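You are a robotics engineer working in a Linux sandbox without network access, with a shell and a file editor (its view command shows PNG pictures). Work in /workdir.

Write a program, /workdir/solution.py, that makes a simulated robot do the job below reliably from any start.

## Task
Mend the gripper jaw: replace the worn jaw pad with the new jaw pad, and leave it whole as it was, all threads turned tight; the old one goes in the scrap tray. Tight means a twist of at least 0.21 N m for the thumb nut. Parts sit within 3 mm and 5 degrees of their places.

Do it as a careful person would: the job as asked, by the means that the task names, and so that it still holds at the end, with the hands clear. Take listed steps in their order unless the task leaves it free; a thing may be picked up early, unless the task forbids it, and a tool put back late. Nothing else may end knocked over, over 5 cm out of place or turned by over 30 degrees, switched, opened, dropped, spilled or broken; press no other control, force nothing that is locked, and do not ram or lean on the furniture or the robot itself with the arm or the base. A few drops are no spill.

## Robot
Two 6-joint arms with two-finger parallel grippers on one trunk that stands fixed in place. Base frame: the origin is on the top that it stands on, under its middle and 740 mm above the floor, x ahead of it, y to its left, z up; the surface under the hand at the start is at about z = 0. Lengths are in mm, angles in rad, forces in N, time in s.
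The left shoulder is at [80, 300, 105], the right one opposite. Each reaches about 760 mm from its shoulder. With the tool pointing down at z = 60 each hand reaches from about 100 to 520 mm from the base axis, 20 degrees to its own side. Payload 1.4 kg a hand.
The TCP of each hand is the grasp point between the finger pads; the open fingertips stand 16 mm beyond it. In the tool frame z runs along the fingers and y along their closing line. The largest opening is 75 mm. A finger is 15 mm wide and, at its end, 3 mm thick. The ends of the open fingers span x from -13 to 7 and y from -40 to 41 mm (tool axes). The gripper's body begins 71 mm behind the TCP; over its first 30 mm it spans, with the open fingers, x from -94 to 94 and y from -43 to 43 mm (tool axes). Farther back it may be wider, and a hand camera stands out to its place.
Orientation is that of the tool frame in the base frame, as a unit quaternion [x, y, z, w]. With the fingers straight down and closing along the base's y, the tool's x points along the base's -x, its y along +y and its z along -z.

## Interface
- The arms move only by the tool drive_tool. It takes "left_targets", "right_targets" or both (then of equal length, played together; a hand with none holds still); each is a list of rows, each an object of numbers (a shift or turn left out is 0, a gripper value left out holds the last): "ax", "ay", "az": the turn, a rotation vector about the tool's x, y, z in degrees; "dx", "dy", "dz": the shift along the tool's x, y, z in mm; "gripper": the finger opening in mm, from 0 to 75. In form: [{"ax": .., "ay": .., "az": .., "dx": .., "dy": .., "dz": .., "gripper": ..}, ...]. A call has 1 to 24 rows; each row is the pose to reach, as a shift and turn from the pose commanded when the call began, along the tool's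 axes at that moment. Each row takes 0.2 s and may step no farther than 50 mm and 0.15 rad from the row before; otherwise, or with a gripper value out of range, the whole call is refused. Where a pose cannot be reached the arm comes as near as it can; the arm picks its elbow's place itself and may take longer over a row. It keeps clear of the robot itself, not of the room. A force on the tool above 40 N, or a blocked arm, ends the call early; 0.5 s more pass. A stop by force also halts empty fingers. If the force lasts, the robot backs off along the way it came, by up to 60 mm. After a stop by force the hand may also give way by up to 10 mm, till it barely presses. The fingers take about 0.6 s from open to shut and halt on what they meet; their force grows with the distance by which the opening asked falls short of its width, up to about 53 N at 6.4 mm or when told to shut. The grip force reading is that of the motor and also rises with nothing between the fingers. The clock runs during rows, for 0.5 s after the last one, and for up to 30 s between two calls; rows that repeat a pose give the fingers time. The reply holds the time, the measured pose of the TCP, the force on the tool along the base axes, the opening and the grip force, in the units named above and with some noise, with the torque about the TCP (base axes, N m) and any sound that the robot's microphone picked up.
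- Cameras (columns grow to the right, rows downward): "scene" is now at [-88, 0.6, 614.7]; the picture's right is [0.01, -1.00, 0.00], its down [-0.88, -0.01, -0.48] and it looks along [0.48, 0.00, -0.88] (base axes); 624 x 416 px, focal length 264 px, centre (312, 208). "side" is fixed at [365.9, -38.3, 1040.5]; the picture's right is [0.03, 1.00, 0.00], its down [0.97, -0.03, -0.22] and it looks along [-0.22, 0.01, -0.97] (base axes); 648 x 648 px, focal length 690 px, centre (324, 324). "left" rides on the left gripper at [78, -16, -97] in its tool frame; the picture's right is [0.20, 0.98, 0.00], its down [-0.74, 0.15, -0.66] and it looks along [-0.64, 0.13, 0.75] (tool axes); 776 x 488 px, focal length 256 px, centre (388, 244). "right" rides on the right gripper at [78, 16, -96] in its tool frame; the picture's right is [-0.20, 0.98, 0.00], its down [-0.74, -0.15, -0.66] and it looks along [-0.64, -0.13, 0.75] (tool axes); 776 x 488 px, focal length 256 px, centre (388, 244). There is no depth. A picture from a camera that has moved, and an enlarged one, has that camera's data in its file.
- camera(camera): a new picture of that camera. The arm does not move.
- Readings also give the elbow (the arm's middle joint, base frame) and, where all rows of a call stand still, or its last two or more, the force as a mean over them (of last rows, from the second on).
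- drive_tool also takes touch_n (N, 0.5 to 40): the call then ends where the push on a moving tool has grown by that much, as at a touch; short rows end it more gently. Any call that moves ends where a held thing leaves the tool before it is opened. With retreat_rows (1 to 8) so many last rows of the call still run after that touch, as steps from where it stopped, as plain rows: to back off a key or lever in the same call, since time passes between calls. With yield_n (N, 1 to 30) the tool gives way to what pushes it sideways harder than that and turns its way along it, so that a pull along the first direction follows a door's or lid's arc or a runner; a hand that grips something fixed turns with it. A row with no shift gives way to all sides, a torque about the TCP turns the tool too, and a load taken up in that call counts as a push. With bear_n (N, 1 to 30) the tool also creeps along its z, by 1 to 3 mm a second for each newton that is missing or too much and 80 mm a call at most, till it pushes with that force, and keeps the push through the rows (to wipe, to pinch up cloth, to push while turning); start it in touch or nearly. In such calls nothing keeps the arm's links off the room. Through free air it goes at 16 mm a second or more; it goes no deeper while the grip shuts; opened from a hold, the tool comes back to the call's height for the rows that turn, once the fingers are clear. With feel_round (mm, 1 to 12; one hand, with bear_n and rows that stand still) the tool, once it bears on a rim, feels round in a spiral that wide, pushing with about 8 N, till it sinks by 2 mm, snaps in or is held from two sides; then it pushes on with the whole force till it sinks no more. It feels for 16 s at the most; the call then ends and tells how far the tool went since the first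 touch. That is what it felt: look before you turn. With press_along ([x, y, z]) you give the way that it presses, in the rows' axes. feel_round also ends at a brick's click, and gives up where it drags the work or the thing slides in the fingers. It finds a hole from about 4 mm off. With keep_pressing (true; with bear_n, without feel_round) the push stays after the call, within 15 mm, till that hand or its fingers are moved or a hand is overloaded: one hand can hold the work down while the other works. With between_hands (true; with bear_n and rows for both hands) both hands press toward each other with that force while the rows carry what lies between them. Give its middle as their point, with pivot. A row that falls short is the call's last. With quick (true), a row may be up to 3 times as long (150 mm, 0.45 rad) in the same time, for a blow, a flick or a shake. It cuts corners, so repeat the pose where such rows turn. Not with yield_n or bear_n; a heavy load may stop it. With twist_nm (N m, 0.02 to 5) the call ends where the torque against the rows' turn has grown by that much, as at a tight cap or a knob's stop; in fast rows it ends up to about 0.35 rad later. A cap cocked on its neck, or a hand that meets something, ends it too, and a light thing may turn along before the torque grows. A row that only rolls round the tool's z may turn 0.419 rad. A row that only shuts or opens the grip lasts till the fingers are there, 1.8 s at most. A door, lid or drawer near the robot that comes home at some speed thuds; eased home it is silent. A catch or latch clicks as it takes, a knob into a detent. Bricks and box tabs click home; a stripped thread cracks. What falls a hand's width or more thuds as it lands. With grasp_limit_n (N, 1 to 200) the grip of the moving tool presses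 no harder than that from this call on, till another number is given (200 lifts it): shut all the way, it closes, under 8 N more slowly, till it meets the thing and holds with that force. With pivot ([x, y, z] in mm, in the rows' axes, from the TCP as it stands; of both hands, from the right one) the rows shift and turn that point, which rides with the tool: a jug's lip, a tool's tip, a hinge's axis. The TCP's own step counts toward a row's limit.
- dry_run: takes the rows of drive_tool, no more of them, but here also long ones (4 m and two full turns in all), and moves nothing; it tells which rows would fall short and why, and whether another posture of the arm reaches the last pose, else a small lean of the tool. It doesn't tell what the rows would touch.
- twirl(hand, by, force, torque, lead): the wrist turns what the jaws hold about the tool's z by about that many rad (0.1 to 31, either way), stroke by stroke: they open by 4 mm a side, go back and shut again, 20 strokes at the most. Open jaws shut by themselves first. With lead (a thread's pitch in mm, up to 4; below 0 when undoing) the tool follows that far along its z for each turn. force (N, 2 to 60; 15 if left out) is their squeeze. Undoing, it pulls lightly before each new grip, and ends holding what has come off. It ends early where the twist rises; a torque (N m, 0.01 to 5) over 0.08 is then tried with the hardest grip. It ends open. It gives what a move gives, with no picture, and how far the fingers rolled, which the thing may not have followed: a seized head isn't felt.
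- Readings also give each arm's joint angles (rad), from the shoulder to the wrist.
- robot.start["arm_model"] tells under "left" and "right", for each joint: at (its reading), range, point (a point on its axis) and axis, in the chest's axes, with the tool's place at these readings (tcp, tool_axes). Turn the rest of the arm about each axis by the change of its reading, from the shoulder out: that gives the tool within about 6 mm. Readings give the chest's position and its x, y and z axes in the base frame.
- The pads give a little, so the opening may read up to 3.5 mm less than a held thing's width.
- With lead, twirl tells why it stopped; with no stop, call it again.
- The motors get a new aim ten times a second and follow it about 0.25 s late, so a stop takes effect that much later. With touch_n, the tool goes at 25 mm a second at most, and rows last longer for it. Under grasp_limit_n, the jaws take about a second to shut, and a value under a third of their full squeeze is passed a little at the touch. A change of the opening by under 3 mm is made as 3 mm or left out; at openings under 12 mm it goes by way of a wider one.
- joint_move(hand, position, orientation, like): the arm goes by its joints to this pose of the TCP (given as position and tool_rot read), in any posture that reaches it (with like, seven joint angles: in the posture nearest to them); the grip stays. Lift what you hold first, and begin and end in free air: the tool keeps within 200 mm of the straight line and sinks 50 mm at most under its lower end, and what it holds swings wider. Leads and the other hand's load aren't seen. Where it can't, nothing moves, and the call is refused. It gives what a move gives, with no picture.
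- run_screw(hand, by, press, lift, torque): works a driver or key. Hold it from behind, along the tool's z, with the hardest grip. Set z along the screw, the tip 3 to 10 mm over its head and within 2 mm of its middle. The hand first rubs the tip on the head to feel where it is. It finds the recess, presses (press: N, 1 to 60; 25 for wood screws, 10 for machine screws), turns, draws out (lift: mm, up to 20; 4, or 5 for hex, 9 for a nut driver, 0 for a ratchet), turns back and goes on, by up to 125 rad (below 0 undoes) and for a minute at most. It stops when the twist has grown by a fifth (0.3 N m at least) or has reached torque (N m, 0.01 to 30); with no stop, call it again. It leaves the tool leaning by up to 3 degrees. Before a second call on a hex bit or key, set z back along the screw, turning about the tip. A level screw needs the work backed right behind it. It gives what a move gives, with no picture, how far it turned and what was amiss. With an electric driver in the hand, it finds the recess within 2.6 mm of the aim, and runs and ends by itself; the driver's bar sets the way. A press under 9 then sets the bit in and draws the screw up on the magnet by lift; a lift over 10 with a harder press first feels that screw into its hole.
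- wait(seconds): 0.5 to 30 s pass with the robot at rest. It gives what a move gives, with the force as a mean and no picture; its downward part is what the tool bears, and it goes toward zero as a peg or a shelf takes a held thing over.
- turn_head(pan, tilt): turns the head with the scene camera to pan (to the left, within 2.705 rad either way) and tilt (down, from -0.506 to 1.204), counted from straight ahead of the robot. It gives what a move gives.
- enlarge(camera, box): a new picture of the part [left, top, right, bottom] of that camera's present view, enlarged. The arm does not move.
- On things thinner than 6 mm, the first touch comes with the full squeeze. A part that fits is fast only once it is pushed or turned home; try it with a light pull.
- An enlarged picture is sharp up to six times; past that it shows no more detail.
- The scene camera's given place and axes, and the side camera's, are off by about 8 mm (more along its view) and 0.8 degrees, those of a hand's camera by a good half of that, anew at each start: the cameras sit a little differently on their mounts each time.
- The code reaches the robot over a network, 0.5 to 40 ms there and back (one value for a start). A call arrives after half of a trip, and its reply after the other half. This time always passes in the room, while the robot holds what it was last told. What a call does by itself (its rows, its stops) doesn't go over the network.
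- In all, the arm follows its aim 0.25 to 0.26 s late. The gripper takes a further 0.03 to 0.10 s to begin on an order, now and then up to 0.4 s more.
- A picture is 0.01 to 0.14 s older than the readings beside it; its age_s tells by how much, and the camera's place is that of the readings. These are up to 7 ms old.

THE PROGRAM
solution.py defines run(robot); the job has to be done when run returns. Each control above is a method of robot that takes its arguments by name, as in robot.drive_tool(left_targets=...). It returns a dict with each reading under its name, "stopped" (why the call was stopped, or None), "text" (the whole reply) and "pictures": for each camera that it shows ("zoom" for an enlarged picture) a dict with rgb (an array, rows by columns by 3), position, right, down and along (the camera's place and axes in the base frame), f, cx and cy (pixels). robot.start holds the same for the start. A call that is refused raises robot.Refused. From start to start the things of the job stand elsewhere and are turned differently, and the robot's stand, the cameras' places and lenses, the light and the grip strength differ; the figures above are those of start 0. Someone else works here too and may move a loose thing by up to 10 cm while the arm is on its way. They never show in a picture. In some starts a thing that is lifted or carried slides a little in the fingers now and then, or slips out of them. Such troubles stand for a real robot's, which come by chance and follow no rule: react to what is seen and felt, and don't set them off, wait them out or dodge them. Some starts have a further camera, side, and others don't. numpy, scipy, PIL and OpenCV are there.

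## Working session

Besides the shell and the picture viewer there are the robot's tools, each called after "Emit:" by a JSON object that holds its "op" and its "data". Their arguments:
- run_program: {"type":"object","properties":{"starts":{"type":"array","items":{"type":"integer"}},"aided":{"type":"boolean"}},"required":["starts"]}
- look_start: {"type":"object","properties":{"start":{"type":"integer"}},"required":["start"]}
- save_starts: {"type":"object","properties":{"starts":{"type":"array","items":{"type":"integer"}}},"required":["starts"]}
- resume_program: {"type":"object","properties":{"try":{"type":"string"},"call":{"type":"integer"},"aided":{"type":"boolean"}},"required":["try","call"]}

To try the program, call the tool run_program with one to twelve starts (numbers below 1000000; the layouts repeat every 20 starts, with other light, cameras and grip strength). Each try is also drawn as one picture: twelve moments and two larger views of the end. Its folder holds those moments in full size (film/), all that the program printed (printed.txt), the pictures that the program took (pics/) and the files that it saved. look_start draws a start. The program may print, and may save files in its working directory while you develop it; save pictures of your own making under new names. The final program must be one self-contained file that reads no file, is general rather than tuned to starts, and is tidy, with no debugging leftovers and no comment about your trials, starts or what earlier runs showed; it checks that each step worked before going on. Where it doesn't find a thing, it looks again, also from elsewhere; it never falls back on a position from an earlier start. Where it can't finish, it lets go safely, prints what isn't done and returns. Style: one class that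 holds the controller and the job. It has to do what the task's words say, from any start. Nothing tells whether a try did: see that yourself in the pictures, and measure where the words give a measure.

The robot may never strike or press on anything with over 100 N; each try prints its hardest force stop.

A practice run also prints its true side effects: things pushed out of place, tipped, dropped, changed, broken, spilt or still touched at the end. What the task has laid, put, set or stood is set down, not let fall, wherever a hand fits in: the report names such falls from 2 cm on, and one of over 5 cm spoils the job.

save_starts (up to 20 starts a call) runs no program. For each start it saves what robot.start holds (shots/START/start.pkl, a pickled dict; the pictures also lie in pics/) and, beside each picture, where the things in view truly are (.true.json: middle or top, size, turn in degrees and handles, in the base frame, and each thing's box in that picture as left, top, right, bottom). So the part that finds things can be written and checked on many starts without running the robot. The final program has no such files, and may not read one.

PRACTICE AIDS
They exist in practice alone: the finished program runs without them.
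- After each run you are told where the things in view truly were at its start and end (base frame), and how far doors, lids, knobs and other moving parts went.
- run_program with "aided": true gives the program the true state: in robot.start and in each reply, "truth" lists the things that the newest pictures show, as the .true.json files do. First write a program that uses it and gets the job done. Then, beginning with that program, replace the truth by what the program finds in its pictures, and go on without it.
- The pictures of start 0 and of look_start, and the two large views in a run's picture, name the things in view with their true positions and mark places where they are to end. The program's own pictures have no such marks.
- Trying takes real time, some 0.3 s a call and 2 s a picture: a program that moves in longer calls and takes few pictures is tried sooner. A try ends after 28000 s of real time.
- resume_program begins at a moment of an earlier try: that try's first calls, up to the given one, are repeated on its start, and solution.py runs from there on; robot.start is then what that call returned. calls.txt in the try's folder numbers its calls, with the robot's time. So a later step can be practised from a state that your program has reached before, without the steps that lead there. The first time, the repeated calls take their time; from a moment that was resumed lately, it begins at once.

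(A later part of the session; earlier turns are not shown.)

```bash
cd /workdir/dev; wc -l src/*.py; cat mk.sh; cat src/a_geometry.py src/b_vision.py
```

```text
  164 src/a_geometry.py
  271 src/b_vision.py
  120 src/c_things.py
  246 src/d_control.py
  275 src/e_seeing.py
  241 src/f_handling.py
   98 src/g_nuts.py
  128 src/h_job.py
 1543 total
#!/bin/bash
# mk.sh [experiment file]: builds solution.py, with the shim if an experiment is given
cd /workdir/dev; cat src/[a-z]_*.py > core.py
if [ -n "$1" ]; then cat core.py shim.py "$1" > ../solution.py; else cp core.py ../solution.py; fi
python -m py_compile ../solution.py
"""Replaces the worn pad of a gripper jaw.

Every thing is a set of convex solids whose outlines are fitted to the pictures. The fixture is the
reference: each look at it corrects a Kalman filter of the errors in the arm's readings."""
from contextlib import suppress
from functools import lru_cache
from itertools import product
from types import SimpleNamespace

import cv2
import numpy as np
from numpy.linalg import inv as inverse
from scipy.spatial import ConvexHull
from scipy.spatial.transform import Rotation

# Rough colours of the materials, compared as brightness, red-green and yellow-blue on a log scale.
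PAINTS = dict(table=(175, 150, 110), blue=(42, 70, 97), steel=(150, 140, 125), black=(53, 50, 46),
              brass=(134, 97, 26), orange=(180, 80, 28), brown=(110, 72, 47), red=(150, 25, 20),
              finger=(42, 40, 38))
PAINT = {name: i for i, name in enumerate(PAINTS)}
OPPONENT = np.array([[1 / 3, 1 / 3, 1 / 3], [1.6, -1.6, 0], [0.8, 0.8, -1.6]], np.float32)
SHADES = np.log(np.array(list(PAINTS.values())) + 12.0) @ OPPONENT.T
MAP_ORIGIN, MAP_SIZE = (100, 700), (750, 1400)


def pose(position=(0, 0, 0), turn=(0, 0, 0)):
    """A 4 x 4 pose from a position and a rotation vector or matrix."""
    out = np.eye(4)
    turn = np.asarray(turn, float)
    out[:3, :3] = turn if turn.ndim == 2 else cv2.Rodrigues(turn)[0]
    out[:3, 3] = position
    return out


def carry(a, points):
    return np.asarray(points, float) @ a[:3, :3].T + a[:3, 3]


def rotvec(a):
    return Rotation.from_matrix(a[:3, :3]).as_rotvec()


def gap(a, b):
    """The shift and turn, in base axes, that lead from pose a to pose b."""
    return np.r_[b[:3, 3] - a[:3, 3], rotvec(b[:3, :3] @ a[:3, :3].T)]


def nudge(a, step):
    return pose(a[:3, 3] + step[:3], pose(turn=step[3:])[:3, :3] @ a[:3, :3])


def raised(a, by):
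    return pose((0, 0, by)) @ a


def spin(degrees):
    return pose(turn=(0, 0, np.radians(degrees)))


def heading(a):
    """The direction of a pose's x axis, seen from above, in degrees."""
    return np.degrees(np.arctan2(a[1, 0], a[0, 0]))


def tilt(a):
    return np.degrees(np.arccos(np.clip(a[2, 2], -1, 1)))


def slant(tool):
    """How far a tool's fingers point away from straight down, in degrees."""
    return 180 - tilt(tool)


def wrap(degrees):
    return (degrees + 180) % 360 - 180


def downward(position, yaw, lean=0):
    """A tool pose with the fingers down, the camera toward yaw and the hand leaning that way."""
    return pose(position) @ spin(yaw) @ pose(turn=(np.pi, 0, 0)) @ pose(turn=(0, -np.radians(lean), 0))


def squared(offset):
    """The nearest pose in the tool's frame that lies midway between the fingers, its x along their line."""
    up = offset[:3, 2] * [1, 0, 1] / np.linalg.norm(offset[[0, 2], 2])
    across = np.array([0, np.copysign(1, offset[1, 0]), 0])
    return pose(offset[:3, 3] * [1, 0, 1], np.column_stack([across, np.cross(up, across), up]))


def solid(points, paint, traced=True):
    """A convex solid; one that is not traced only hides what lies behind it."""
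    points = np.asarray(points, float)
    hull = ConvexHull(points)
    edges = [(*sorted(set(hull.simplices[i]) & set(hull.simplices[j])), i, j)
             for i, near in enumerate(hull.neighbors) for j in near
             if i < j and hull.equations[i, :3] @ hull.equations[j, :3] < 1 - 1e-9]
    edges = np.array(edges)
    middle = (points.min(0) + points.max(0)) / 2
    return dict(points=points, planes=np.unique(hull.equations.round(7), axis=0), ends=edges[:, :2],
                faces=hull.equations[edges[:, 2:]], paint=PAINT[paint], traced=traced,
                middle=middle, radius=np.linalg.norm(points - middle, axis=1).max())


def block(x, y, z, paint, bevel=0.0, traced=True):
    """A box between the given limits, with its edges bevelled."""
    corners = np.array([(a, b, c) for a in x for b in y for c in z], float)
    if bevel:
        inward = np.sign(corners.mean(0) - corners) * bevel
        corners = np.vstack([corners + inward * keep for keep in 1 - np.eye(3)])
    return solid(corners, paint, traced)


def drum(x, y, radius, z, paint, traced=True):
    angles = np.arange(28) * 2 * np.pi / 28
    return solid([(x + radius * np.cos(a), y + radius * np.sin(a), h) for a in angles for h in z],
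                 paint, traced)


def wire(shapes, spacing):
    """Points along the edges of some solids."""
    points = np.vstack([np.linspace(a, b, 2 + int(np.linalg.norm(a - b) / spacing))
                        for shape in shapes for a, b in shape['points'][shape['ends']]])
    return points[np.unique((points / spacing).round(), axis=0, return_index=True)[1]]


def cells(points):
    """The places of points in a map of the work area that has a cell for each millimetre."""
    return np.clip(points[..., :2] + MAP_ORIGIN, 0, np.array(MAP_SIZE) - 1).astype(np.int32)


def cover(chart, points, value):
    cv2.fillConvexPoly(chart, cv2.convexHull(cells(points)[:, ::-1].copy()), value)


def lookup(chart, points):
    return chart[tuple(np.moveaxis(cells(points), -1, 0))]


def headroom(relief, points):
    """How far a set of points stays above a map of heights."""
    return (points[..., 2] - lookup(relief, points)).min(-1)


@lru_cache
def hand_points(opening):
    """Points on the edges of the fingers and, with a margin, of the gripper's body and the wrist."""
    fingers = [shape for shape in finger_shapes(opening) if shape['traced']]
    body = [block((-98, 98), (-47, 47), (-105, -67), 'finger'), block((-122, 0), (-35, 35), (-200, -105), 'finger')]
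    return np.vstack([wire(fingers, 3), wire(body, 8)])


def finger_shapes(opening):
    tip = np.array([[5.4, 0, 16], [-4.5, 0, 16], [6.3, 2.5, 16.2]])
    knee = np.array([[-15.2, -0.1, 4.5], [6.3, 8, -14.8], [6, -0.2, 7.7]])
    root = np.array([[-62.6, 2.8, -49.7], [7.6, 24.2, -55], [-1.3, 2, -55]])
    shapes = [block((-100, 12), (-75, 75), (-110, -54), 'finger', traced=False)]
    for side in (1, -1):
        for points in (np.vstack([tip, knee]), np.vstack([knee, root])):
            shapes.append(solid((points + [0, opening / 2, 0]) * [1, side, 1], 'finger'))
    shapes += [block((-66, -25), (side * opening / 2 - 28, side * opening / 2 + 28), (-60, -47), 'finger',
                     traced=False) for side in (1, -1)]
    return shapes


def camera_pose(picture):
    return pose(picture['position'], rotvec(np.transpose([picture[k] for k in ('right', 'down', 'along')])))


def dulled(picture):
    """A picture with the glints on brass painted over."""
    red, green, blue = np.moveaxis(picture['rgb'], -1, 0)
    glint = (red > 245) & (green > 185) & (blue < 0.65 * green)
    return dict(picture, rgb=np.where(glint[..., None], np.uint8(PAINTS['brass']), picture['rgb']))


def project(picture, points):
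    """Pixels of points that are given in the camera's frame."""
    return points[..., :2] / points[..., 2:] * picture['f'] + [picture['cx'], picture['cy']]


def shows(picture, points):
    ahead = carry(inverse(picture['pose']), points)
    pixels = project(picture, ahead)
    return (ahead[:, 2] > 0).all() and (pixels > 0).all() and (pixels < picture['rgb'].shape[1::-1]).all()


def rays(picture, pixels):
    flat = (np.asarray(pixels, float) - [picture['cx'], picture['cy']]) / picture['f']
    return np.concatenate([flat, np.ones(flat.shape[:-1] + (1,))], axis=-1)


def cast(bodies, directions):
    """Depth and paint of what each ray from the camera meets first."""
    depth = np.full(len(directions), np.inf)
    paint = np.zeros(len(directions), int)
    for shapes, at in bodies.values():
        eye = inverse(at)[:3, 3]
        along = directions @ at[:3, :3]
        unit = along / np.linalg.norm(along, axis=1, keepdims=True)
        for shape in shapes:
            to = shape['middle'] - eye
            near = np.flatnonzero(to @ to - (unit @ to) ** 2 < shape['radius'] ** 2)
            if not len(near):
                continue
            slope = along[near] @ shape['planes'][:, :3].T
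            slope[slope == 0] = 1e-12
            reach = -(shape['planes'][:, :3] @ eye + shape['planes'][:, 3]) / slope
            enter = np.where(slope < 0, reach, -np.inf).max(1)
            leave = np.where(slope > 0, reach, np.inf).min(1)
            hit = (enter < leave) & (enter > 0) & (enter < depth[near])
            depth[near[hit]], paint[near[hit]] = enter[hit], shape['paint']
    return depth, paint


def in_view(picture, bodies):
    """Some bodies, and the hands as they stood for a picture, in the camera's frame."""
    return {name: (shapes, inverse(picture['pose']) @ at)
            for name, (shapes, at) in {**picture['hands'], **bodies}.items()}


def outline(picture, bodies, moving, spacing):
    """Points on the visible outlines of the moving bodies, in the camera's frame, with their outward
    normals in the picture and the colour contrast that is to be expected across them."""
    bodies = in_view(picture, bodies)
    found = [np.zeros((0, 6))]
    for shapes, at in (bodies[name] for name in moving):
        eye = np.append(inverse(at)[:3, 3], 1)
        for shape in shapes:
            front = shape['faces'] @ eye > 0
            ends = shape['ends'][front[:, 0] != front[:, 1]]
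            if not shape['traced'] or not len(ends):
                continue
            corners = carry(at, shape['points'])
            a, b = corners[ends[:, 0]], corners[ends[:, 1]]
            length = np.linalg.norm(b - a, axis=1) * picture['f'] / np.maximum((a + b)[:, 2] / 2, 60)
            count = np.ceil(np.clip(length / spacing, 0.5, 150)).astype(int)
            edge = np.repeat(np.arange(len(ends)), count)
            share = (np.arange(len(edge)) - np.repeat(np.cumsum(count) - count, count) + 0.5) / count[edge]
            across = np.cross(a, b)[edge]
            across *= -np.sign(across @ corners.mean(0))[:, None]
            found.append(np.column_stack([a[edge] + (b - a)[edge] * share[:, None], across[:, :2],
                                          np.full(len(edge), shape['paint'])]))
    found = np.vstack(found)
    found = found[found[:, 2] > 25]
    pixels = project(picture, found[:, :3])
    height, width = picture['rgb'].shape[:2]
    inside = ((pixels > 4) & (pixels < [width - 4, height - 4])).all(1)
    found, pixels = found[inside], pixels[inside]
    normals = found[:, 3:5] / np.linalg.norm(found[:, 3:5], axis=1, keepdims=True)
    depth, paint = (x.reshape(4, -1) for x in cast(bodies, rays(
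        picture, np.vstack([pixels + k * normals for k in (-0.05, 0.05, -2.5, 2.5)]))))
    seen = ((depth[0] > found[:, 2] - 3) & (depth[1] > found[:, 2] - 0.5) & (paint[0] == found[:, 5])
            & (paint[0] != paint[1]) & (paint[2] == paint[0]) & (paint[3] == paint[1]))
    contrast = SHADES[paint[1]] - SHADES[paint[0]]
    seen &= np.linalg.norm(contrast, axis=1) > 0.4
    return found[seen, :3], normals[seen], contrast[seen]


def profiles(picture, pixels, normals, contrast, stride, half):
    """How well each place along each normal matches its expected edge, and the edge strength."""
    blurred = picture.setdefault('blurred', {})
    if stride not in blurred:
        blurred[stride] = cv2.GaussianBlur(picture['rgb'].astype(np.float32), (0, 0), 0.65 * stride)
    steps = np.arange(-half - 2, half + 3) * stride
    lines = pixels[:, None] + steps[None, :, None] * normals[:, None] - 0.5
    sideways = (normals[:, ::-1] * [1, -1])[:, None] * 1.3 * stride
    colour = sum(cv2.remap(blurred[stride], (lines + k * sideways).astype(np.float32), None, cv2.INTER_LINEAR,
                           borderMode=cv2.BORDER_REPLICATE) for k in (-1, 0, 1)) / 3
    shade = np.log(colour + 12) @ OPPONENT.T
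    jump = shade[:, 4:] - shade[:, :-4]
    size = np.linalg.norm(contrast, axis=1)[:, None]
    along = np.einsum('nsc,nc->ns', jump, contrast) / size
    agreement = np.clip(along / (np.linalg.norm(jump, axis=2) + 0.03), 0, 1)
    match = np.clip(along / (0.6 * size), 0, 1) * agreement ** 2
    strength = np.linalg.norm(colour[:, 3:-1] - colour[:, 1:-3], axis=2)
    return match, strength


def coarse_step(slope, match, spread, state, sigma):
    """The motion, sought by sampling, that puts most outline points on matching edges."""
    random = np.random.default_rng(0)
    pick = slice(None, None, 1 + len(slope) // 350)
    slope, match = slope[pick], np.ascontiguousarray(match[pick], np.float32)
    mean, scatter = np.zeros(6), np.diag(spread ** 2) * 1.5
    for blur in (4, 3, 2.2, 1.6, 1.2, 1, 0.8):
        wide = cv2.GaussianBlur(cv2.dilate(match, np.ones((1, 2 * int(blur / 2) + 1))), (21, 1), blur)
        wide[:, [0, -1]] = 0
        tries = random.multivariate_normal(mean, scatter, 1200, method='cholesky')
        places = np.clip(tries @ slope.T + 40.5, 0, 80).astype(int)
        score = wide[np.arange(len(slope)), places].mean(1) - 0.002 * (((state + tries) / sigma) ** 2).sum(1)
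        best = tries[np.argsort(score)[-40:]]
        mean, scatter = best.mean(0), 1.6 * np.cov(best.T) + np.diag(spread ** 2) * 1e-4
    return mean


def fine_step(slope, match, strength, state, sigma):
    """A robust least-squares step onto the nearest edges, the share of points that then lie on one,
    and the step's covariance."""
    index = np.arange(len(slope))
    peak = (strength[:, 1:-1] >= strength[:, :-2]) & (strength[:, 1:-1] > strength[:, 2:])
    worth = peak * match[:, 1:-1] * np.sqrt(strength[:, 1:-1]) * np.exp(-np.arange(-5, 6) ** 2 / 40)
    at = worth.argmax(1) + 1
    before, top, after = (strength[index, at + k] for k in (-1, 0, 1))
    offset = at - 6 + np.clip(0.5 * (before - after) / np.minimum(before - 2 * top + after, -1e-6), -1, 1)
    trust = np.where((worth.max(1) > 0) & (match[index, at] > 0.15), np.minimum(2 * match[index, at], 1), 0)
    step = np.zeros(6)
    for scale in (3, 2, 1.5, 1, 1):
        weight = trust / (1 + ((offset - slope @ step) / scale) ** 2) / 9
        normal = slope.T @ (slope * weight[:, None]) + np.diag(sigma ** -2)
        step = np.linalg.solve(normal, slope.T @ (weight * offset) - state / sigma ** 2)
    found = (trust > 0) & (np.abs(offset - slope @ step) < 2)
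    return step, found.sum() / max(len(found), 60), inverse(normal)


def fit(pictures, bodies, moving, frame, sigma):
    """Moves some bodies as one until their outlines lie on the pictures' edges.

    The motion is sought along and about the axes of frame, with the given standard deviations. Returns
    the motion, the share of the outline that was found in the pictures, and the motion's covariance."""
    sigma = np.asarray(sigma, float)
    state, spread = np.zeros(6), sigma
    motion, share, doubt = np.eye(4), 0.0, np.diag(sigma ** 2)
    for coarse in (True, True, False, False, False):
        moved = {name: (shapes, motion @ at if name in moving else at) for name, (shapes, at) in bodies.items()}
        rows = []
        for picture in pictures:
            points, normals, contrast = outline(picture, moved, moving, 8 if coarse else 5)
            if len(points) < 4:
                continue
            axes = inverse(picture['pose']) @ frame @ pose(state[:3])
            pull = np.column_stack([normals, -(normals * points[:, :2]).sum(1) / points[:, 2]])
            pull *= picture['f'] / points[:, 2:]
            slope = np.hstack([pull @ axes[:3, :3], np.cross(points - axes[:3, 3], pull) @ axes[:3, :3]])
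            span = 3 * np.percentile(np.linalg.norm(slope * spread, axis=1), 80)
            stride, half = (int(np.clip(np.ceil(span / 40), 1, 8)), 40) if coarse else (1, 6)
            rows.append((slope / stride, *profiles(picture, project(picture, points), normals, contrast,
                                                   stride, half)))
        if not rows:
            return np.eye(4), 0.0, np.diag(sigma ** 2)
        slope, match, strength = (np.vstack(part) for part in zip(*rows))
        if coarse:
            step, spread = coarse_step(slope, match, spread, state, sigma), spread * 0.35
        else:
            step, share, doubt = fine_step(slope, match, strength, state, sigma)
        state = state + step
        motion = frame @ pose(state[:3], state[3:]) @ inverse(frame)
    return motion, share, doubt


def classify(rgb):
    """The paint of each pixel, with the table as the measure of the light; hue tells brown from shadows."""
    shade = np.log(rgb + 12.0) @ OPPONENT.T
    table = np.linalg.norm(shade - SHADES[PAINT['table']], axis=2) < 0.7
    if table.sum() > 500:
        shade += SHADES[PAINT['table']] - np.median(shade[table], axis=0)
    paints = np.linalg.norm((shade[:, :, None] - SHADES[:-1]) * [0.6, 1, 1], axis=3).argmin(2)
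    by_hue = np.take([PAINT['table'], PAINT['brown'], PAINT['red']], np.digitize(shade[..., 1], (0.36, 1)))
    return np.where(paints == PAINT['brown'], by_hue, paints)


def top_view(picture, height):
    """The work area seen from above, as if all of it lay at this height: its points and their paints."""
    x, y = np.meshgrid(np.arange(-60, 620, GRID), np.arange(-600, 600, GRID), indexing='ij')
    points = np.dstack([x, y, np.full(x.shape, height)])
    ahead = carry(inverse(picture['pose']), points)
    ahead[..., 2] = np.maximum(ahead[..., 2], 1)
    pixels = (project(picture, ahead) - 0.5).astype(np.float32)
    seen = ((pixels >= 0) & (pixels <= np.array(picture['rgb'].shape[1::-1]) - 1)).all(2)
    return points, np.where(seen, classify(cv2.remap(picture['rgb'], pixels, None, cv2.INTER_LINEAR)), -1)


def candidates(picture, kind, allowed):
    """The three level poses at which a patch of a thing's paint and size best stands out from its surroundings."""
    points, paints = top_view(picture, kind.level)
    mask, size = (paints == PAINT[kind.paint]).astype(np.float32), kind.size
    reach = int(np.hypot(*size) / 2 / GRID) + 8
    u, v = np.mgrid[-reach:reach + 1, -reach:reach + 1] * GRID
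    yaws = [0] if size[0] == size[1] else range(-90, 90, 6)
    scores = []
    for c, s in zip(np.cos(np.radians(yaws)), np.sin(np.radians(yaws))):
        beyond = np.maximum(np.abs(c * u + s * v) - size[0] / 2, np.abs(c * v - s * u) - size[1] / 2)
        inside, around = beyond < 0, (beyond > 4) & (beyond < 16)
        scores.append(cv2.filter2D(mask, -1, (inside / inside.sum() - around / around.sum()).astype(np.float32)))
    score, best = np.max(scores, axis=0) * allowed(points), np.argmax(scores, axis=0)
    found = []
    while len(found) < 3 and score.max() > 0.15:
        peak = np.unravel_index(score.argmax(), score.shape)
        found.append(pose((*points[peak][:2], 0)) @ spin(yaws[best[peak]]))
        score[np.linalg.norm(points - points[peak], axis=2) < min(max(size) * 0.8, 180)] = 0
    return found


def silhouette(picture, bodies, paint):
    """A measure for points that are meant to lie on a thing of this paint: 1 where the picture shows
    that paint, down to -1 at a given distance from it, and in between where known bodies hide them."""
    small = cv2.resize(picture['rgb'], None, fx=1 / 3, fy=1 / 3, interpolation=cv2.INTER_AREA)
    height, width = small.shape[:2]
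    pixels = 3 * np.dstack(np.meshgrid(np.arange(width), np.arange(height))).reshape(-1, 2) + 1.5
    depth, known = (x.reshape(height, width) for x in cast(in_view(picture, bodies), rays(picture, pixels)))
    other = (classify(small) != PAINT[paint]) | (known == PAINT[paint]) | (known == PAINT['finger'])
    away = np.minimum(cv2.distanceTransform(other.astype(np.uint8), cv2.DIST_L2, 3), width) * 3 / picture['f']
    away, depth = np.pad(away, 1), np.pad(depth, 1)

    def measure(points, distance):
        ahead = np.maximum(carry(inverse(picture['pose']), points), (-np.inf, -np.inf, 1))
        column, row = np.moveaxis(np.clip(project(picture, ahead) / 3 + 1, 0, [width + 1, height + 1]), -1, 0)
        cell, far = (row.astype(int), column.astype(int)), ahead[..., 2]
        return np.where(far < depth[cell] + 4, 1 - 2 * np.minimum(away[cell] * far / distance, 1), 0.3)
    return measure


def likely_poses(silhouettes, relief, kind, near):
    """The poses in which a thing rests low on something and fits into its silhouettes, with their scores.

    One is sought, by hill climbing, for each way that it lies flat and each that it leans; the best is first."""
    random, points, found = np.random.default_rng(0), kind.wire - kind.core, []
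    arms = np.hypot(*np.abs(points).max(0)[[[1, 0, 0], [2, 2, 1]]])
    relief = cv2.erode(relief, np.ones((5, 5)))
    for roll, leans in product(np.radians(kind.rests), (False, True)):
        turns = Rotation.from_euler('yxz', random.normal((roll, 0, 0), (0.4 * leans, 0.15 * leans, 9), (900, 3)))
        places = random.normal(near, 18 + arms[2] / 6, (900, 3))
        for stride in np.geomspace(10, 0.5, 14):
            clouds = points @ turns.inv().as_matrix()
            places[:, 2] -= headroom(relief, clouds + places[:, None])
            clouds += places[:, None]
            score = np.mean([measure(clouds, 3 + 2 * stride).mean(1) for measure in silhouettes], axis=0)
            parents = np.repeat(np.argsort(clouds[..., 2].mean(1) / 300 - score)[:10], 24)
            steps = random.normal(0, stride, (240, 7)) * random.random((240, 1)) * (np.arange(240) % 24 > 0)[:, None]
            places = places[parents] + steps[:, :3]
            turns = (Rotation.from_euler('z', steps[:, 6:] / arms[2]) * turns[parents]
                     * Rotation.from_rotvec(leans * steps[:, 3:6] / arms))
        found.append((score[parents[0]], pose(places[0], turns[0].as_matrix()) @ pose(-kind.core)))
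    return sorted(found, key=lambda option: -option[0])
```

```bash
cd /workdir/dev; cat src/c_things.py src/d_control.py
```

```text
def pad_shapes(paint, width=30.0, sunk=False):
    """The solids of a rubber pad. It gets narrower in a grip, and a pocket hides its flange's sides."""
    k = width / 30
    body = [(k * x * side, y * end, z) for x, y, z in ((15, 49, 4), (15, 49, 20), (13.8, 48.6, 24.5))
            for side in (1, -1) for end in (1, -1)]
    return [block((-22 * k, 22 * k), (-56, 56), (3.7 * sunk, 4), paint), solid(body, paint),
            block((-13 * k, 13 * k), (-46.5, 46.5), (24.5, 26), paint)]


def ring(outer, inner, z, paint):
    """Four blocks round an opening; outer and inner are half sizes."""
    return [shape for k in (1, -1) for shape in (
        block((-outer[0], outer[0]), (k * inner[1], k * outer[1]), z, paint),
        block((k * inner[0], k * outer[0]), (-inner[1], inner[1]), z, paint))]


def tray_shapes():
    rim = np.vstack([drum(x, y, 8.5, (3, 34.3), 'red')['points'] for x in (-46, 46) for y in (-76, 76)])
    walls = [rim[k * rim[:, axis] > limit] for axis, limit in ((0, 51), (1, 81)) for k in (1, -1)]
    corners = [rim[(j * rim[:, 0] > 49) & (k * rim[:, 1] > 79)] for j in (1, -1) for k in (1, -1)]
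    return [solid(points, 'red') for points in walls + corners + [np.minimum(rim, (99, 99, TRAY_FLOOR))]]


def thing(shapes, paint, size, level, **handling):
    """A kind of thing: its solids (origin under its middle, length along y), and the paint, size and
    height of the patch that it shows from above."""
    return SimpleNamespace(shapes=shapes, paint=paint, size=size, level=level, **handling,
                           points=np.vstack([shape['points'] for shape in shapes]))


def part(shapes, paint, size, level, core, **handling):
    """A kind of thing that is handled.

    core, hold: the heights of the middle of a grip, and of the TCP in a plain grip from above
    sides: the width between the fingers, for each turn of the grip about the thing's length
    leans, shifts: the turns of the grip about its closing line, and its places along the length
    spare: how much shallower than a plain one a grip may be
    turns: the turns about its upright axis after which the thing looks the same
    rests: the turns about its length at which it can lie flat
    squeeze, steepest: the force of the grip, and the hand's largest slant while it lays the thing down
    rim, play: how far above its seat it meets a rim; how far beside and above that seat it is still home"""
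    return thing(shapes, paint, size, level, wire=wire(shapes, max(size) / 25 + 3), core=np.array([0, 0, core]),
                 **handling)


def pad(paint):
    return part(pad_shapes(paint), paint, (44, 112), 12, core=13, hold=22.5,
                sides={0: 29, 90: 25, -90: 25, 180: 43}, leans=LEANS, shifts=(0, 39, -39), spare=10,
                turns=(0, 180), rests=(0, 110, 180), squeeze=35, steepest=55, rim=4, play=(1.9, 3.3))


STUD = {'left': 90, 'right': -90}
STUD_TOP, POCKET_FLOOR, BODY_TOP, FRAME_TOP, TRAY_FLOOR, PITCH = 55, 29, 33, 43, 4, 1.25
FULL_GRIP, SPARE_WIDTH = 200, 17
LEANS = (0, 10, -10, 20, -20, 28)
NUT = part([drum(0, 0, 14, (11, 24), 'brass'), drum(0, 0, 7.6, (0, 11), 'brass')], 'brass', (26, 26), 18,
           core=17.5, hold=20, sides={0: 27}, leans=(0, 15, -15, 28, -28, *range(40, 321, 5)), shifts=(0,),
           spare=12, turns=range(0, 360, 60), rests=(0, 90, 180), squeeze=FULL_GRIP, steepest=40, rim=12,
           play=(3, 9.5))
THINGS = {
    'fixture': thing([block((-45, 85), (-150, 150), (0, 10), 'blue', 1.8),
                      block((-30, 30), (-125, 125), (10, POCKET_FLOOR), 'steel')]
                     + ring((29.8, 124.8), (23, 57), (POCKET_FLOOR, BODY_TOP - 0.2), 'steel')
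                     + [block((30, 76), (y - 16, y + 16), (10, 23), 'steel', 2.7) for y in (45, -45)]
                     + [drum(0, y, 3.9, (BODY_TOP, 54.5), 'steel') for y in STUD.values()],
                     'blue', (130, 300), 10),
    'leaflet': thing([block((x, 195), (-220, 220), (0, 2 * x + 10), 'steel', traced=False) for x in range(0, 135, 10)],
                     'steel', (20, 420), 0),
    'tray': thing(tray_shapes(), 'red', (110, 170), 18),
    'frame': part(ring((26, 110), (16, 50), (0, 10), 'black'), 'black', (52, 220), 8,
                  core=5, hold=19, sides={0: 52, 90: 10, -90: 10}, leans=LEANS, shifts=(0, 30, -30, 70, -70),
                  spare=2, turns=(0, 180), rests=(0,), squeeze=FULL_GRIP, steepest=55, rim=22, play=(3, 5)),
    'worn pad': pad('brown'), 'new pad': pad('orange'),
    'left nut': NUT, 'right nut': NUT}
SEATS = {'worn pad': (0, 0, POCKET_FLOOR), 'new pad': (0, 0, POCKET_FLOOR), 'frame': (0, 0, BODY_TOP),
         'left nut': (0, STUD['left'], FRAME_TOP), 'right nut': (0, STUD['right'], FRAME_TOP)}


def relabelled(name, at, former):
    """Of the poses that look alike: a nut's with a level x axis, a frame's that is most like its former."""
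    core = THINGS[name].core
    if THINGS[name] is NUT:
        turn = spin(np.degrees(np.arctan2(at[0, 2], -at[1, 2]))) @ pose(turn=(np.radians(tilt(at)), 0, 0))
        return pose(carry(at, core)) @ turn @ pose(-core)
    if name == 'frame' and at[2, 2] < 0:
        at = at @ pose(2 * core, (0, np.pi, 0))
    return at @ spin(180 * (at[:3, 1] @ former[:3, 1] < 0))


def is_plain(name, grasp):
    """Whether a grasp comes from a thing's top, over its middle."""
    return slant(grasp) < 35 and abs(carry(inverse(grasp), THINGS[name].core)[0]) < 20


HANDS = ('left', 'right')
JOINTS = [0, 1, 3, 4, 5, 6]
# Errors of an arm's readings: six joint offsets, two sags, the base's place, and play at the tool.
PLAY = np.array([0.7, 0.7, 0.7, 0.005, 0.005, 0.005])
ERROR = np.r_[0, -0.025, 0, 0, 0, 0, 0.025, 0.015, np.zeros(9)]
ERROR_SIGMA = np.r_[0.02, 0.015, 0.02, 0.025, 0.04, 0.06, 0.008, 0.008, 14, 12, 3, PLAY]
# Balls (x, y, z, radius) in the tool's frame that cover the hand.
HAND_BALLS = np.array([[0, 0, 0, 42], [75, 0, -100, 45], [-44, 0, -85, 62], [-44, 0, -170, 50]])
GRID = 3.0
CRUISE = 98
SWEEP = 97
THREAD_START = 49.7
TIGHT, FIRM = 0.21, 0.35
CLEARANCE = 14
# How far a thing may be from where it is thought to be: shifts and turns in its own axes.
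SEATED = (1.5, 1.5, 0.4, 0.004, 0.004, 0.015)
NEAR = (4, 4, 2, 0.015, 0.015, 0.04)
WIDE = (8, 8, 4, 0.03, 0.03, 0.06)
SHIFTED = (2, 2, 2, 0.01, 0.01, 0.01)
ASKEW = (3, 3, 3, 0.06, 0.06, 0.06)
CLEARING = [('left nut', 'on the table'), ('right nut', 'on the table'), ('frame', 'on the table')]
MENDING = [('worn pad', 'in the tray'), ('new pad', 'home'), ('frame', 'home'),
           ('left nut', 'home'), ('left nut', 'run down'), ('right nut', 'home'), ('right nut', 'run down'),
           ('right nut', 'snug'), ('left nut', 'tight'), ('right nut', 'tight')]


class Mender:
    def __init__(self, robot):
        self.robot = robot
        self.now = robot.start
        self.arms = robot.start['arm_model']
        self.chest = pose(robot.start['chest position'], np.transpose(robot.start['chest axes']))
        self.mount = {hand: inverse(self.read(hand)) @ camera_pose(robot.start['pictures'][hand])
                      for hand in HANDS}
        self.head_error = np.eye(4)
        self.error = {hand: ERROR for hand in HANDS}
        self.doubt = {hand: np.diag(ERROR_SIGMA ** 2) for hand in HANDS}
        self.lying = {}
        self.bare = np.zeros(MAP_SIZE, np.uint8)
        self.held = {}
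        self.span = {hand: NUT.sides[0] for hand in HANDS}
        self.active = None
        self.drag = {}
        self.turned = set()
        self.mishaps = 0

    # ---- The arms

    def call(self, control, **arguments):
        try:
            reply = getattr(self.robot, control)(**arguments)
        except self.robot.Refused as refusal:
            raise RuntimeError(f'the robot refused a call: {refusal}') from refusal
        if 'left_position' in reply:
            self.now = reply
        return reply

    def read(self, hand):
        return pose(self.now[hand + '_position'], Rotation.from_quat(self.now[hand + '_tool_rot']).as_matrix())

    def joints(self, hand):
        return np.array(self.now[hand + '_joint angles'])[JOINTS]

    def width(self, hand):
        return self.now[hand + '_gripper_width']

    def base(self, hand):
        return carry(self.chest, self.arms[hand]['point'][0])[:2]

    def bearing(self, hand, point):
        """The direction from the arm's base to a point, in degrees."""
        x, y = point[:2] - self.base(hand)
        return np.degrees(np.arctan2(y, x))

    def chain(self, hand, joints):
        """The tool's pose as it reads at these joint angles, its Jacobian, and how the errors move it."""
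        arm, at, points, axes = self.arms[hand], self.chest, [], []
        for index, angle in zip(JOINTS, joints):
            axis = np.array(arm['axis'][index]) / np.linalg.norm(arm['axis'][index])
            point = np.array(arm['point'][index])
            points.append(carry(at, point))
            axes.append(at[:3, :3] @ axis)
            at = at @ pose(point, axis * (angle - arm['at'][index])) @ pose(-point)
        at = at @ pose(arm['tcp'], rotvec(np.transpose(arm['tool_axes'])))
        points, axes = np.array(points), np.array(axes)
        jacobian = np.vstack([np.cross(axes, at[:3, 3] - points).T, axes.T])
        load = (np.cross((points[4] + at[:3, 3]) / 2 - points, [0, 0, -1]) * axes).sum(1) / 300
        return at, jacobian, np.hstack([jacobian, (jacobian * load)[:, 1:3], np.eye(6)[:, :3], np.eye(6)])

    def tool(self, hand):
        """Where the tool truly is."""
        return nudge(self.read(hand), self.chain(hand, self.joints(hand))[2] @ self.error[hand])

    def solve(self, hand, goal, joints):
        """The joint angles that bring the tool to goal, the readings' error there, and the miss."""
        weight = np.array([1, 1, 1, 200, 200, 200])
        for _ in range(25):
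            at, jacobian, effect = self.chain(hand, joints)
            miss = gap(nudge(at, effect @ self.error[hand]), goal) * weight
            if np.linalg.norm(miss) < 0.05:
                break
            slope = jacobian * weight[:, None]
            step = np.linalg.solve(slope.T @ slope + 25 * np.eye(6), slope.T @ miss)
            joints = joints + step / max(1, np.abs(step).max() / 0.4)
        return joints, effect @ self.error[hand], np.linalg.norm(miss)

    def posture(self, hand, goal):
        """Joint angles that come near a pose, with the elbow up and the wrist above the fingers."""
        axes, bearing = self.arms[hand]['axis'], self.bearing(hand, carry(goal, HAND_BALLS[3, :3]))
        roll = wrap(heading(goal) - bearing - 180)
        return np.array([np.radians(bearing) * np.sign(axes[0][2]), 0.3, 1.7, 1.1, np.pi / 2,
                         np.radians(roll) * np.sign(axes[6][2])])

    def tipped(self, hand, goal):
        """A pose, tipped about the TCP as far as it takes to keep the wrist's pitch within its range."""
        for _ in range(6):
            joints = self.solve(hand, goal, self.posture(hand, goal))[0]
            excess = joints[3] - self.arms[hand]['range'][JOINTS[3]][1] + 0.04
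            if excess < 0.01:
                break
            goal = nudge(goal, np.r_[0, 0, 0, -min(0.7 * excess, 0.15) * self.chain(hand, joints)[1][3:, 3]])
        return goal

    def ease(self, hand, goal):
        """How far a pose stays from the joints' limits and from the robot's posts; below 0 it is barred."""
        joints = self.posture(hand, goal)
        if abs(joints[5]) > 2.35:
            return -1.0
        joints, _, miss = self.solve(hand, goal, joints)
        low, high = np.array(self.arms[hand]['range'])[JOINTS].T
        balls = carry(goal, HAND_BALLS[:, :3])[:, :2]
        posts = [np.linalg.norm(balls - post, axis=1) - HAND_BALLS[:, 3] - radius
                 for post, radius in (((0, 0), 35), (self.base(hand), 45))]
        return -1.0 if miss > 1 else min((joints - low).min(), (high - joints).min(), np.min(posts) / 150)

    def rows(self, hand, steps, control='drive_tool', **options):
        """Drives by poses that are given in the frame of the present command."""
        opening = {'gripper': options.pop('gripper')} if 'gripper' in options else {}
        rows, turn = [], np.zeros(3)
        for step in steps:
            short = rotvec(step)
            long = short * (1 - 2 * np.pi / max(np.linalg.norm(short), 0.1))
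            turn = min(short, long, key=lambda option: np.linalg.norm(option - turn))
            rows.append(dict(zip(('dx', 'dy', 'dz', 'ax', 'ay', 'az'),
                                 np.r_[step[:3, 3], np.degrees(turn)].tolist()), **opening))
        return self.call(control, **{hand + '_targets': rows}, **options)

    def steps(self, hand, path):
        """Turns poses of the true tool into steps from the present command."""
        joints, back = self.joints(hand), inverse(self.read(hand))
        for goal in path:
            joints, error, _ = self.solve(hand, goal, joints)
            yield back @ nudge(goal, -error)

    def follow(self, hand, path, **options):
        """Leads the true tool through these poses; returns why it stopped early, if it did."""
        while path:
            steps, reached = [np.eye(4)], 0
            for goal in self.steps(hand, path[:24]):
                start, step = steps[-1], gap(steps[-1], goal)
                parts = int(np.ceil(max(np.linalg.norm(step[:3]) / 45, np.linalg.norm(step[3:]) / 0.149, 1)))
                if len(steps) + parts > 25 and reached:
                    break
                steps += [nudge(start, step * (k + 1) / parts) for k in range(parts)]
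                reached += 1
            reply, path = self.rows(hand, steps[1:25], **options), path[reached:]
            if reply['stopped'] or 'out of reach' in reply['text']:
                return reply['stopped'] or 'out of reach'
        return None

    def reaches(self, hand, goal, margin):
        """Asks the robot whether the hand, as far open as it is, can come down to a pose and all round it."""
        path = self.route(hand, raised(goal, 45))
        path = path[::1 + len(path) // 14] + [raised(goal, 45)]
        path += [pose((x * margin, y * margin, z)) @ goal
                 for z in (20, -2) for x, y in ((1, 0), (0, 1), (-1, 0), (0, -1))]
        return 'fall short' not in self.rows(hand, self.steps(hand, path), 'dry_run')['text']

    def line(self, hand, goal, stride=25, **options):
        start = self.tool(hand)
        step = gap(start, goal)
        count = int(np.ceil(max(np.linalg.norm(step[:3]) / stride, np.linalg.norm(step[3:]) / 0.12, 1)))
        return self.follow(hand, [nudge(start, step * (k + 1) / count) for k in range(count)], **options)

    def settle(self, hand, goal, within, tries=4, **options):
        """Goes to a pose, and corrects what friction leaves over; tells whether nothing was in the way."""
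        for _ in range(tries):
            tool = self.tool(hand)
            miss = gap(tool, goal)
            shift, turn = np.linalg.norm(miss[:3] * [1, 1, 0.6]), np.degrees(np.linalg.norm(miss[3:]))
            if shift < within and turn < within:
                break
            if self.line(hand, nudge(tool, miss * np.repeat([0.7 if shift < 4 else 1, turn > 0.8], 3)), **options):
                return False
        return True

    def rise(self, hand, height, **options):
        for _ in range(3):
            start = self.tool(hand)
            lifts = np.linspace(0, height - start[2, 3], 2 + int(abs(height - start[2, 3]) / 25))[1:]
            if lifts[-1] < 3 or self.follow(hand, [self.tipped(hand, raised(start, by)) for by in lifts], **options):
                break

    def route(self, hand, goal):
        """A way over everything to a pose: straight, but round the arm's base and within the roll's range."""
        height = max(self.carrying_height(hand), self.carrying_height(hand, goal), goal[2, 3])
        start, base = self.tool(hand), self.base(hand)
        ends = []
        for at in (start, goal):
            wrist, tip = self.bearing(hand, carry(at, HAND_BALLS[3, :3])), self.bearing(hand, at[:3, 3])
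            roll = wrap(heading(at) - wrist - 180) + wrap(wrist - tip)
            ends.append(np.r_[at[:2, 3], np.linalg.norm(at[:2, 3] - base), roll,
                              rotvec(inverse(downward(at[:3, 3], heading(at))) @ at)])
        swing = abs(self.bearing(hand, start[:3, 3]) - self.bearing(hand, goal[:3, 3]))
        step = ends[1] - ends[0]
        count = int(np.ceil(max(np.linalg.norm(step[:2]) / 28, (swing + abs(step[3])) / 7.5, 2)))
        path = []
        for share in np.arange(1, count + 1) / count:
            now = ends[0] + step * share
            out = now[:2] - base
            point = base + out * max(1, min(now[2], 230) / np.linalg.norm(out))
            path.append(downward((*point, height), self.bearing(hand, point) + 180 + now[3]) @ pose(turn=now[4:]))
        return [self.tipped(hand, at) for at in path + ([goal] if abs(goal[2, 3] - height) > 2 else [])]

    def cruise(self, hand, goal, **options):
        self.rise(hand, self.carrying_height(hand))
        return self.follow(hand, self.route(hand, goal), **options)

    def carrying_height(self, hand, tool=None):
        """The TCP's height at which the hand and its load, turned as in this pose, pass over everything."""
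        tool, points, least = self.tool(hand) if tool is None else tool, hand_points(40), CRUISE
        if hand in self.held:
            name, offset = self.held[hand]
            points, least = np.vstack([points, carry(offset, THINGS[name].points)]), 0
        top = max([STUD_TOP] + [self.corners(name)[:, 2].max() for name in SEATS if name in self.lying])
        return max(least, top + CLEARANCE - (points @ tool[2, :3]).min())

    def over(self, hand, goal):
        """The pose at the carrying height over a pose of the tool."""
        return raised(goal, max(0, self.carrying_height(hand, goal) - goal[2, 3]))

    def use(self, hand):
        """Clears the other hand out of the way."""
        if self.active not in (None, hand):
            self.rest(self.active)
        self.active = hand

    def rest(self, hand, bearing=50):
        bearing *= np.sign(self.base(hand)[1])
        point = carry(pose((*self.base(hand), 0)) @ spin(bearing), (215, 0, 115))
        self.cruise(hand, downward(point, bearing + 180))
        self.active = None

    def grip(self, hand, opening, force=FULL_GRIP):
        self.rows(hand, [np.eye(4)], gripper=opening, grasp_limit_n=force)

    def gripped(self, hand):
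        return -6 < self.width(hand) - self.span[hand] < 3.5

    def release(self, hand):
        self.grip(hand, self.span[hand] + SPARE_WIDTH)

    def press(self, hand, force, **options):
        self.rows(hand, [np.eye(4)] * 6, bear_n=force, press_along=(-self.tool(hand)[2, :3]).tolist(), **options)

    def unload(self, hand):
        """Gives way to the force on the tool, so that the hand does not jump when it opens."""
        for _ in range(2):
            force = np.array(self.now[hand + '_force'])
            if np.linalg.norm(force) > 5:
                self.line(hand, pose(force * min(0.7, 12 / np.linalg.norm(force))) @ self.tool(hand))
```

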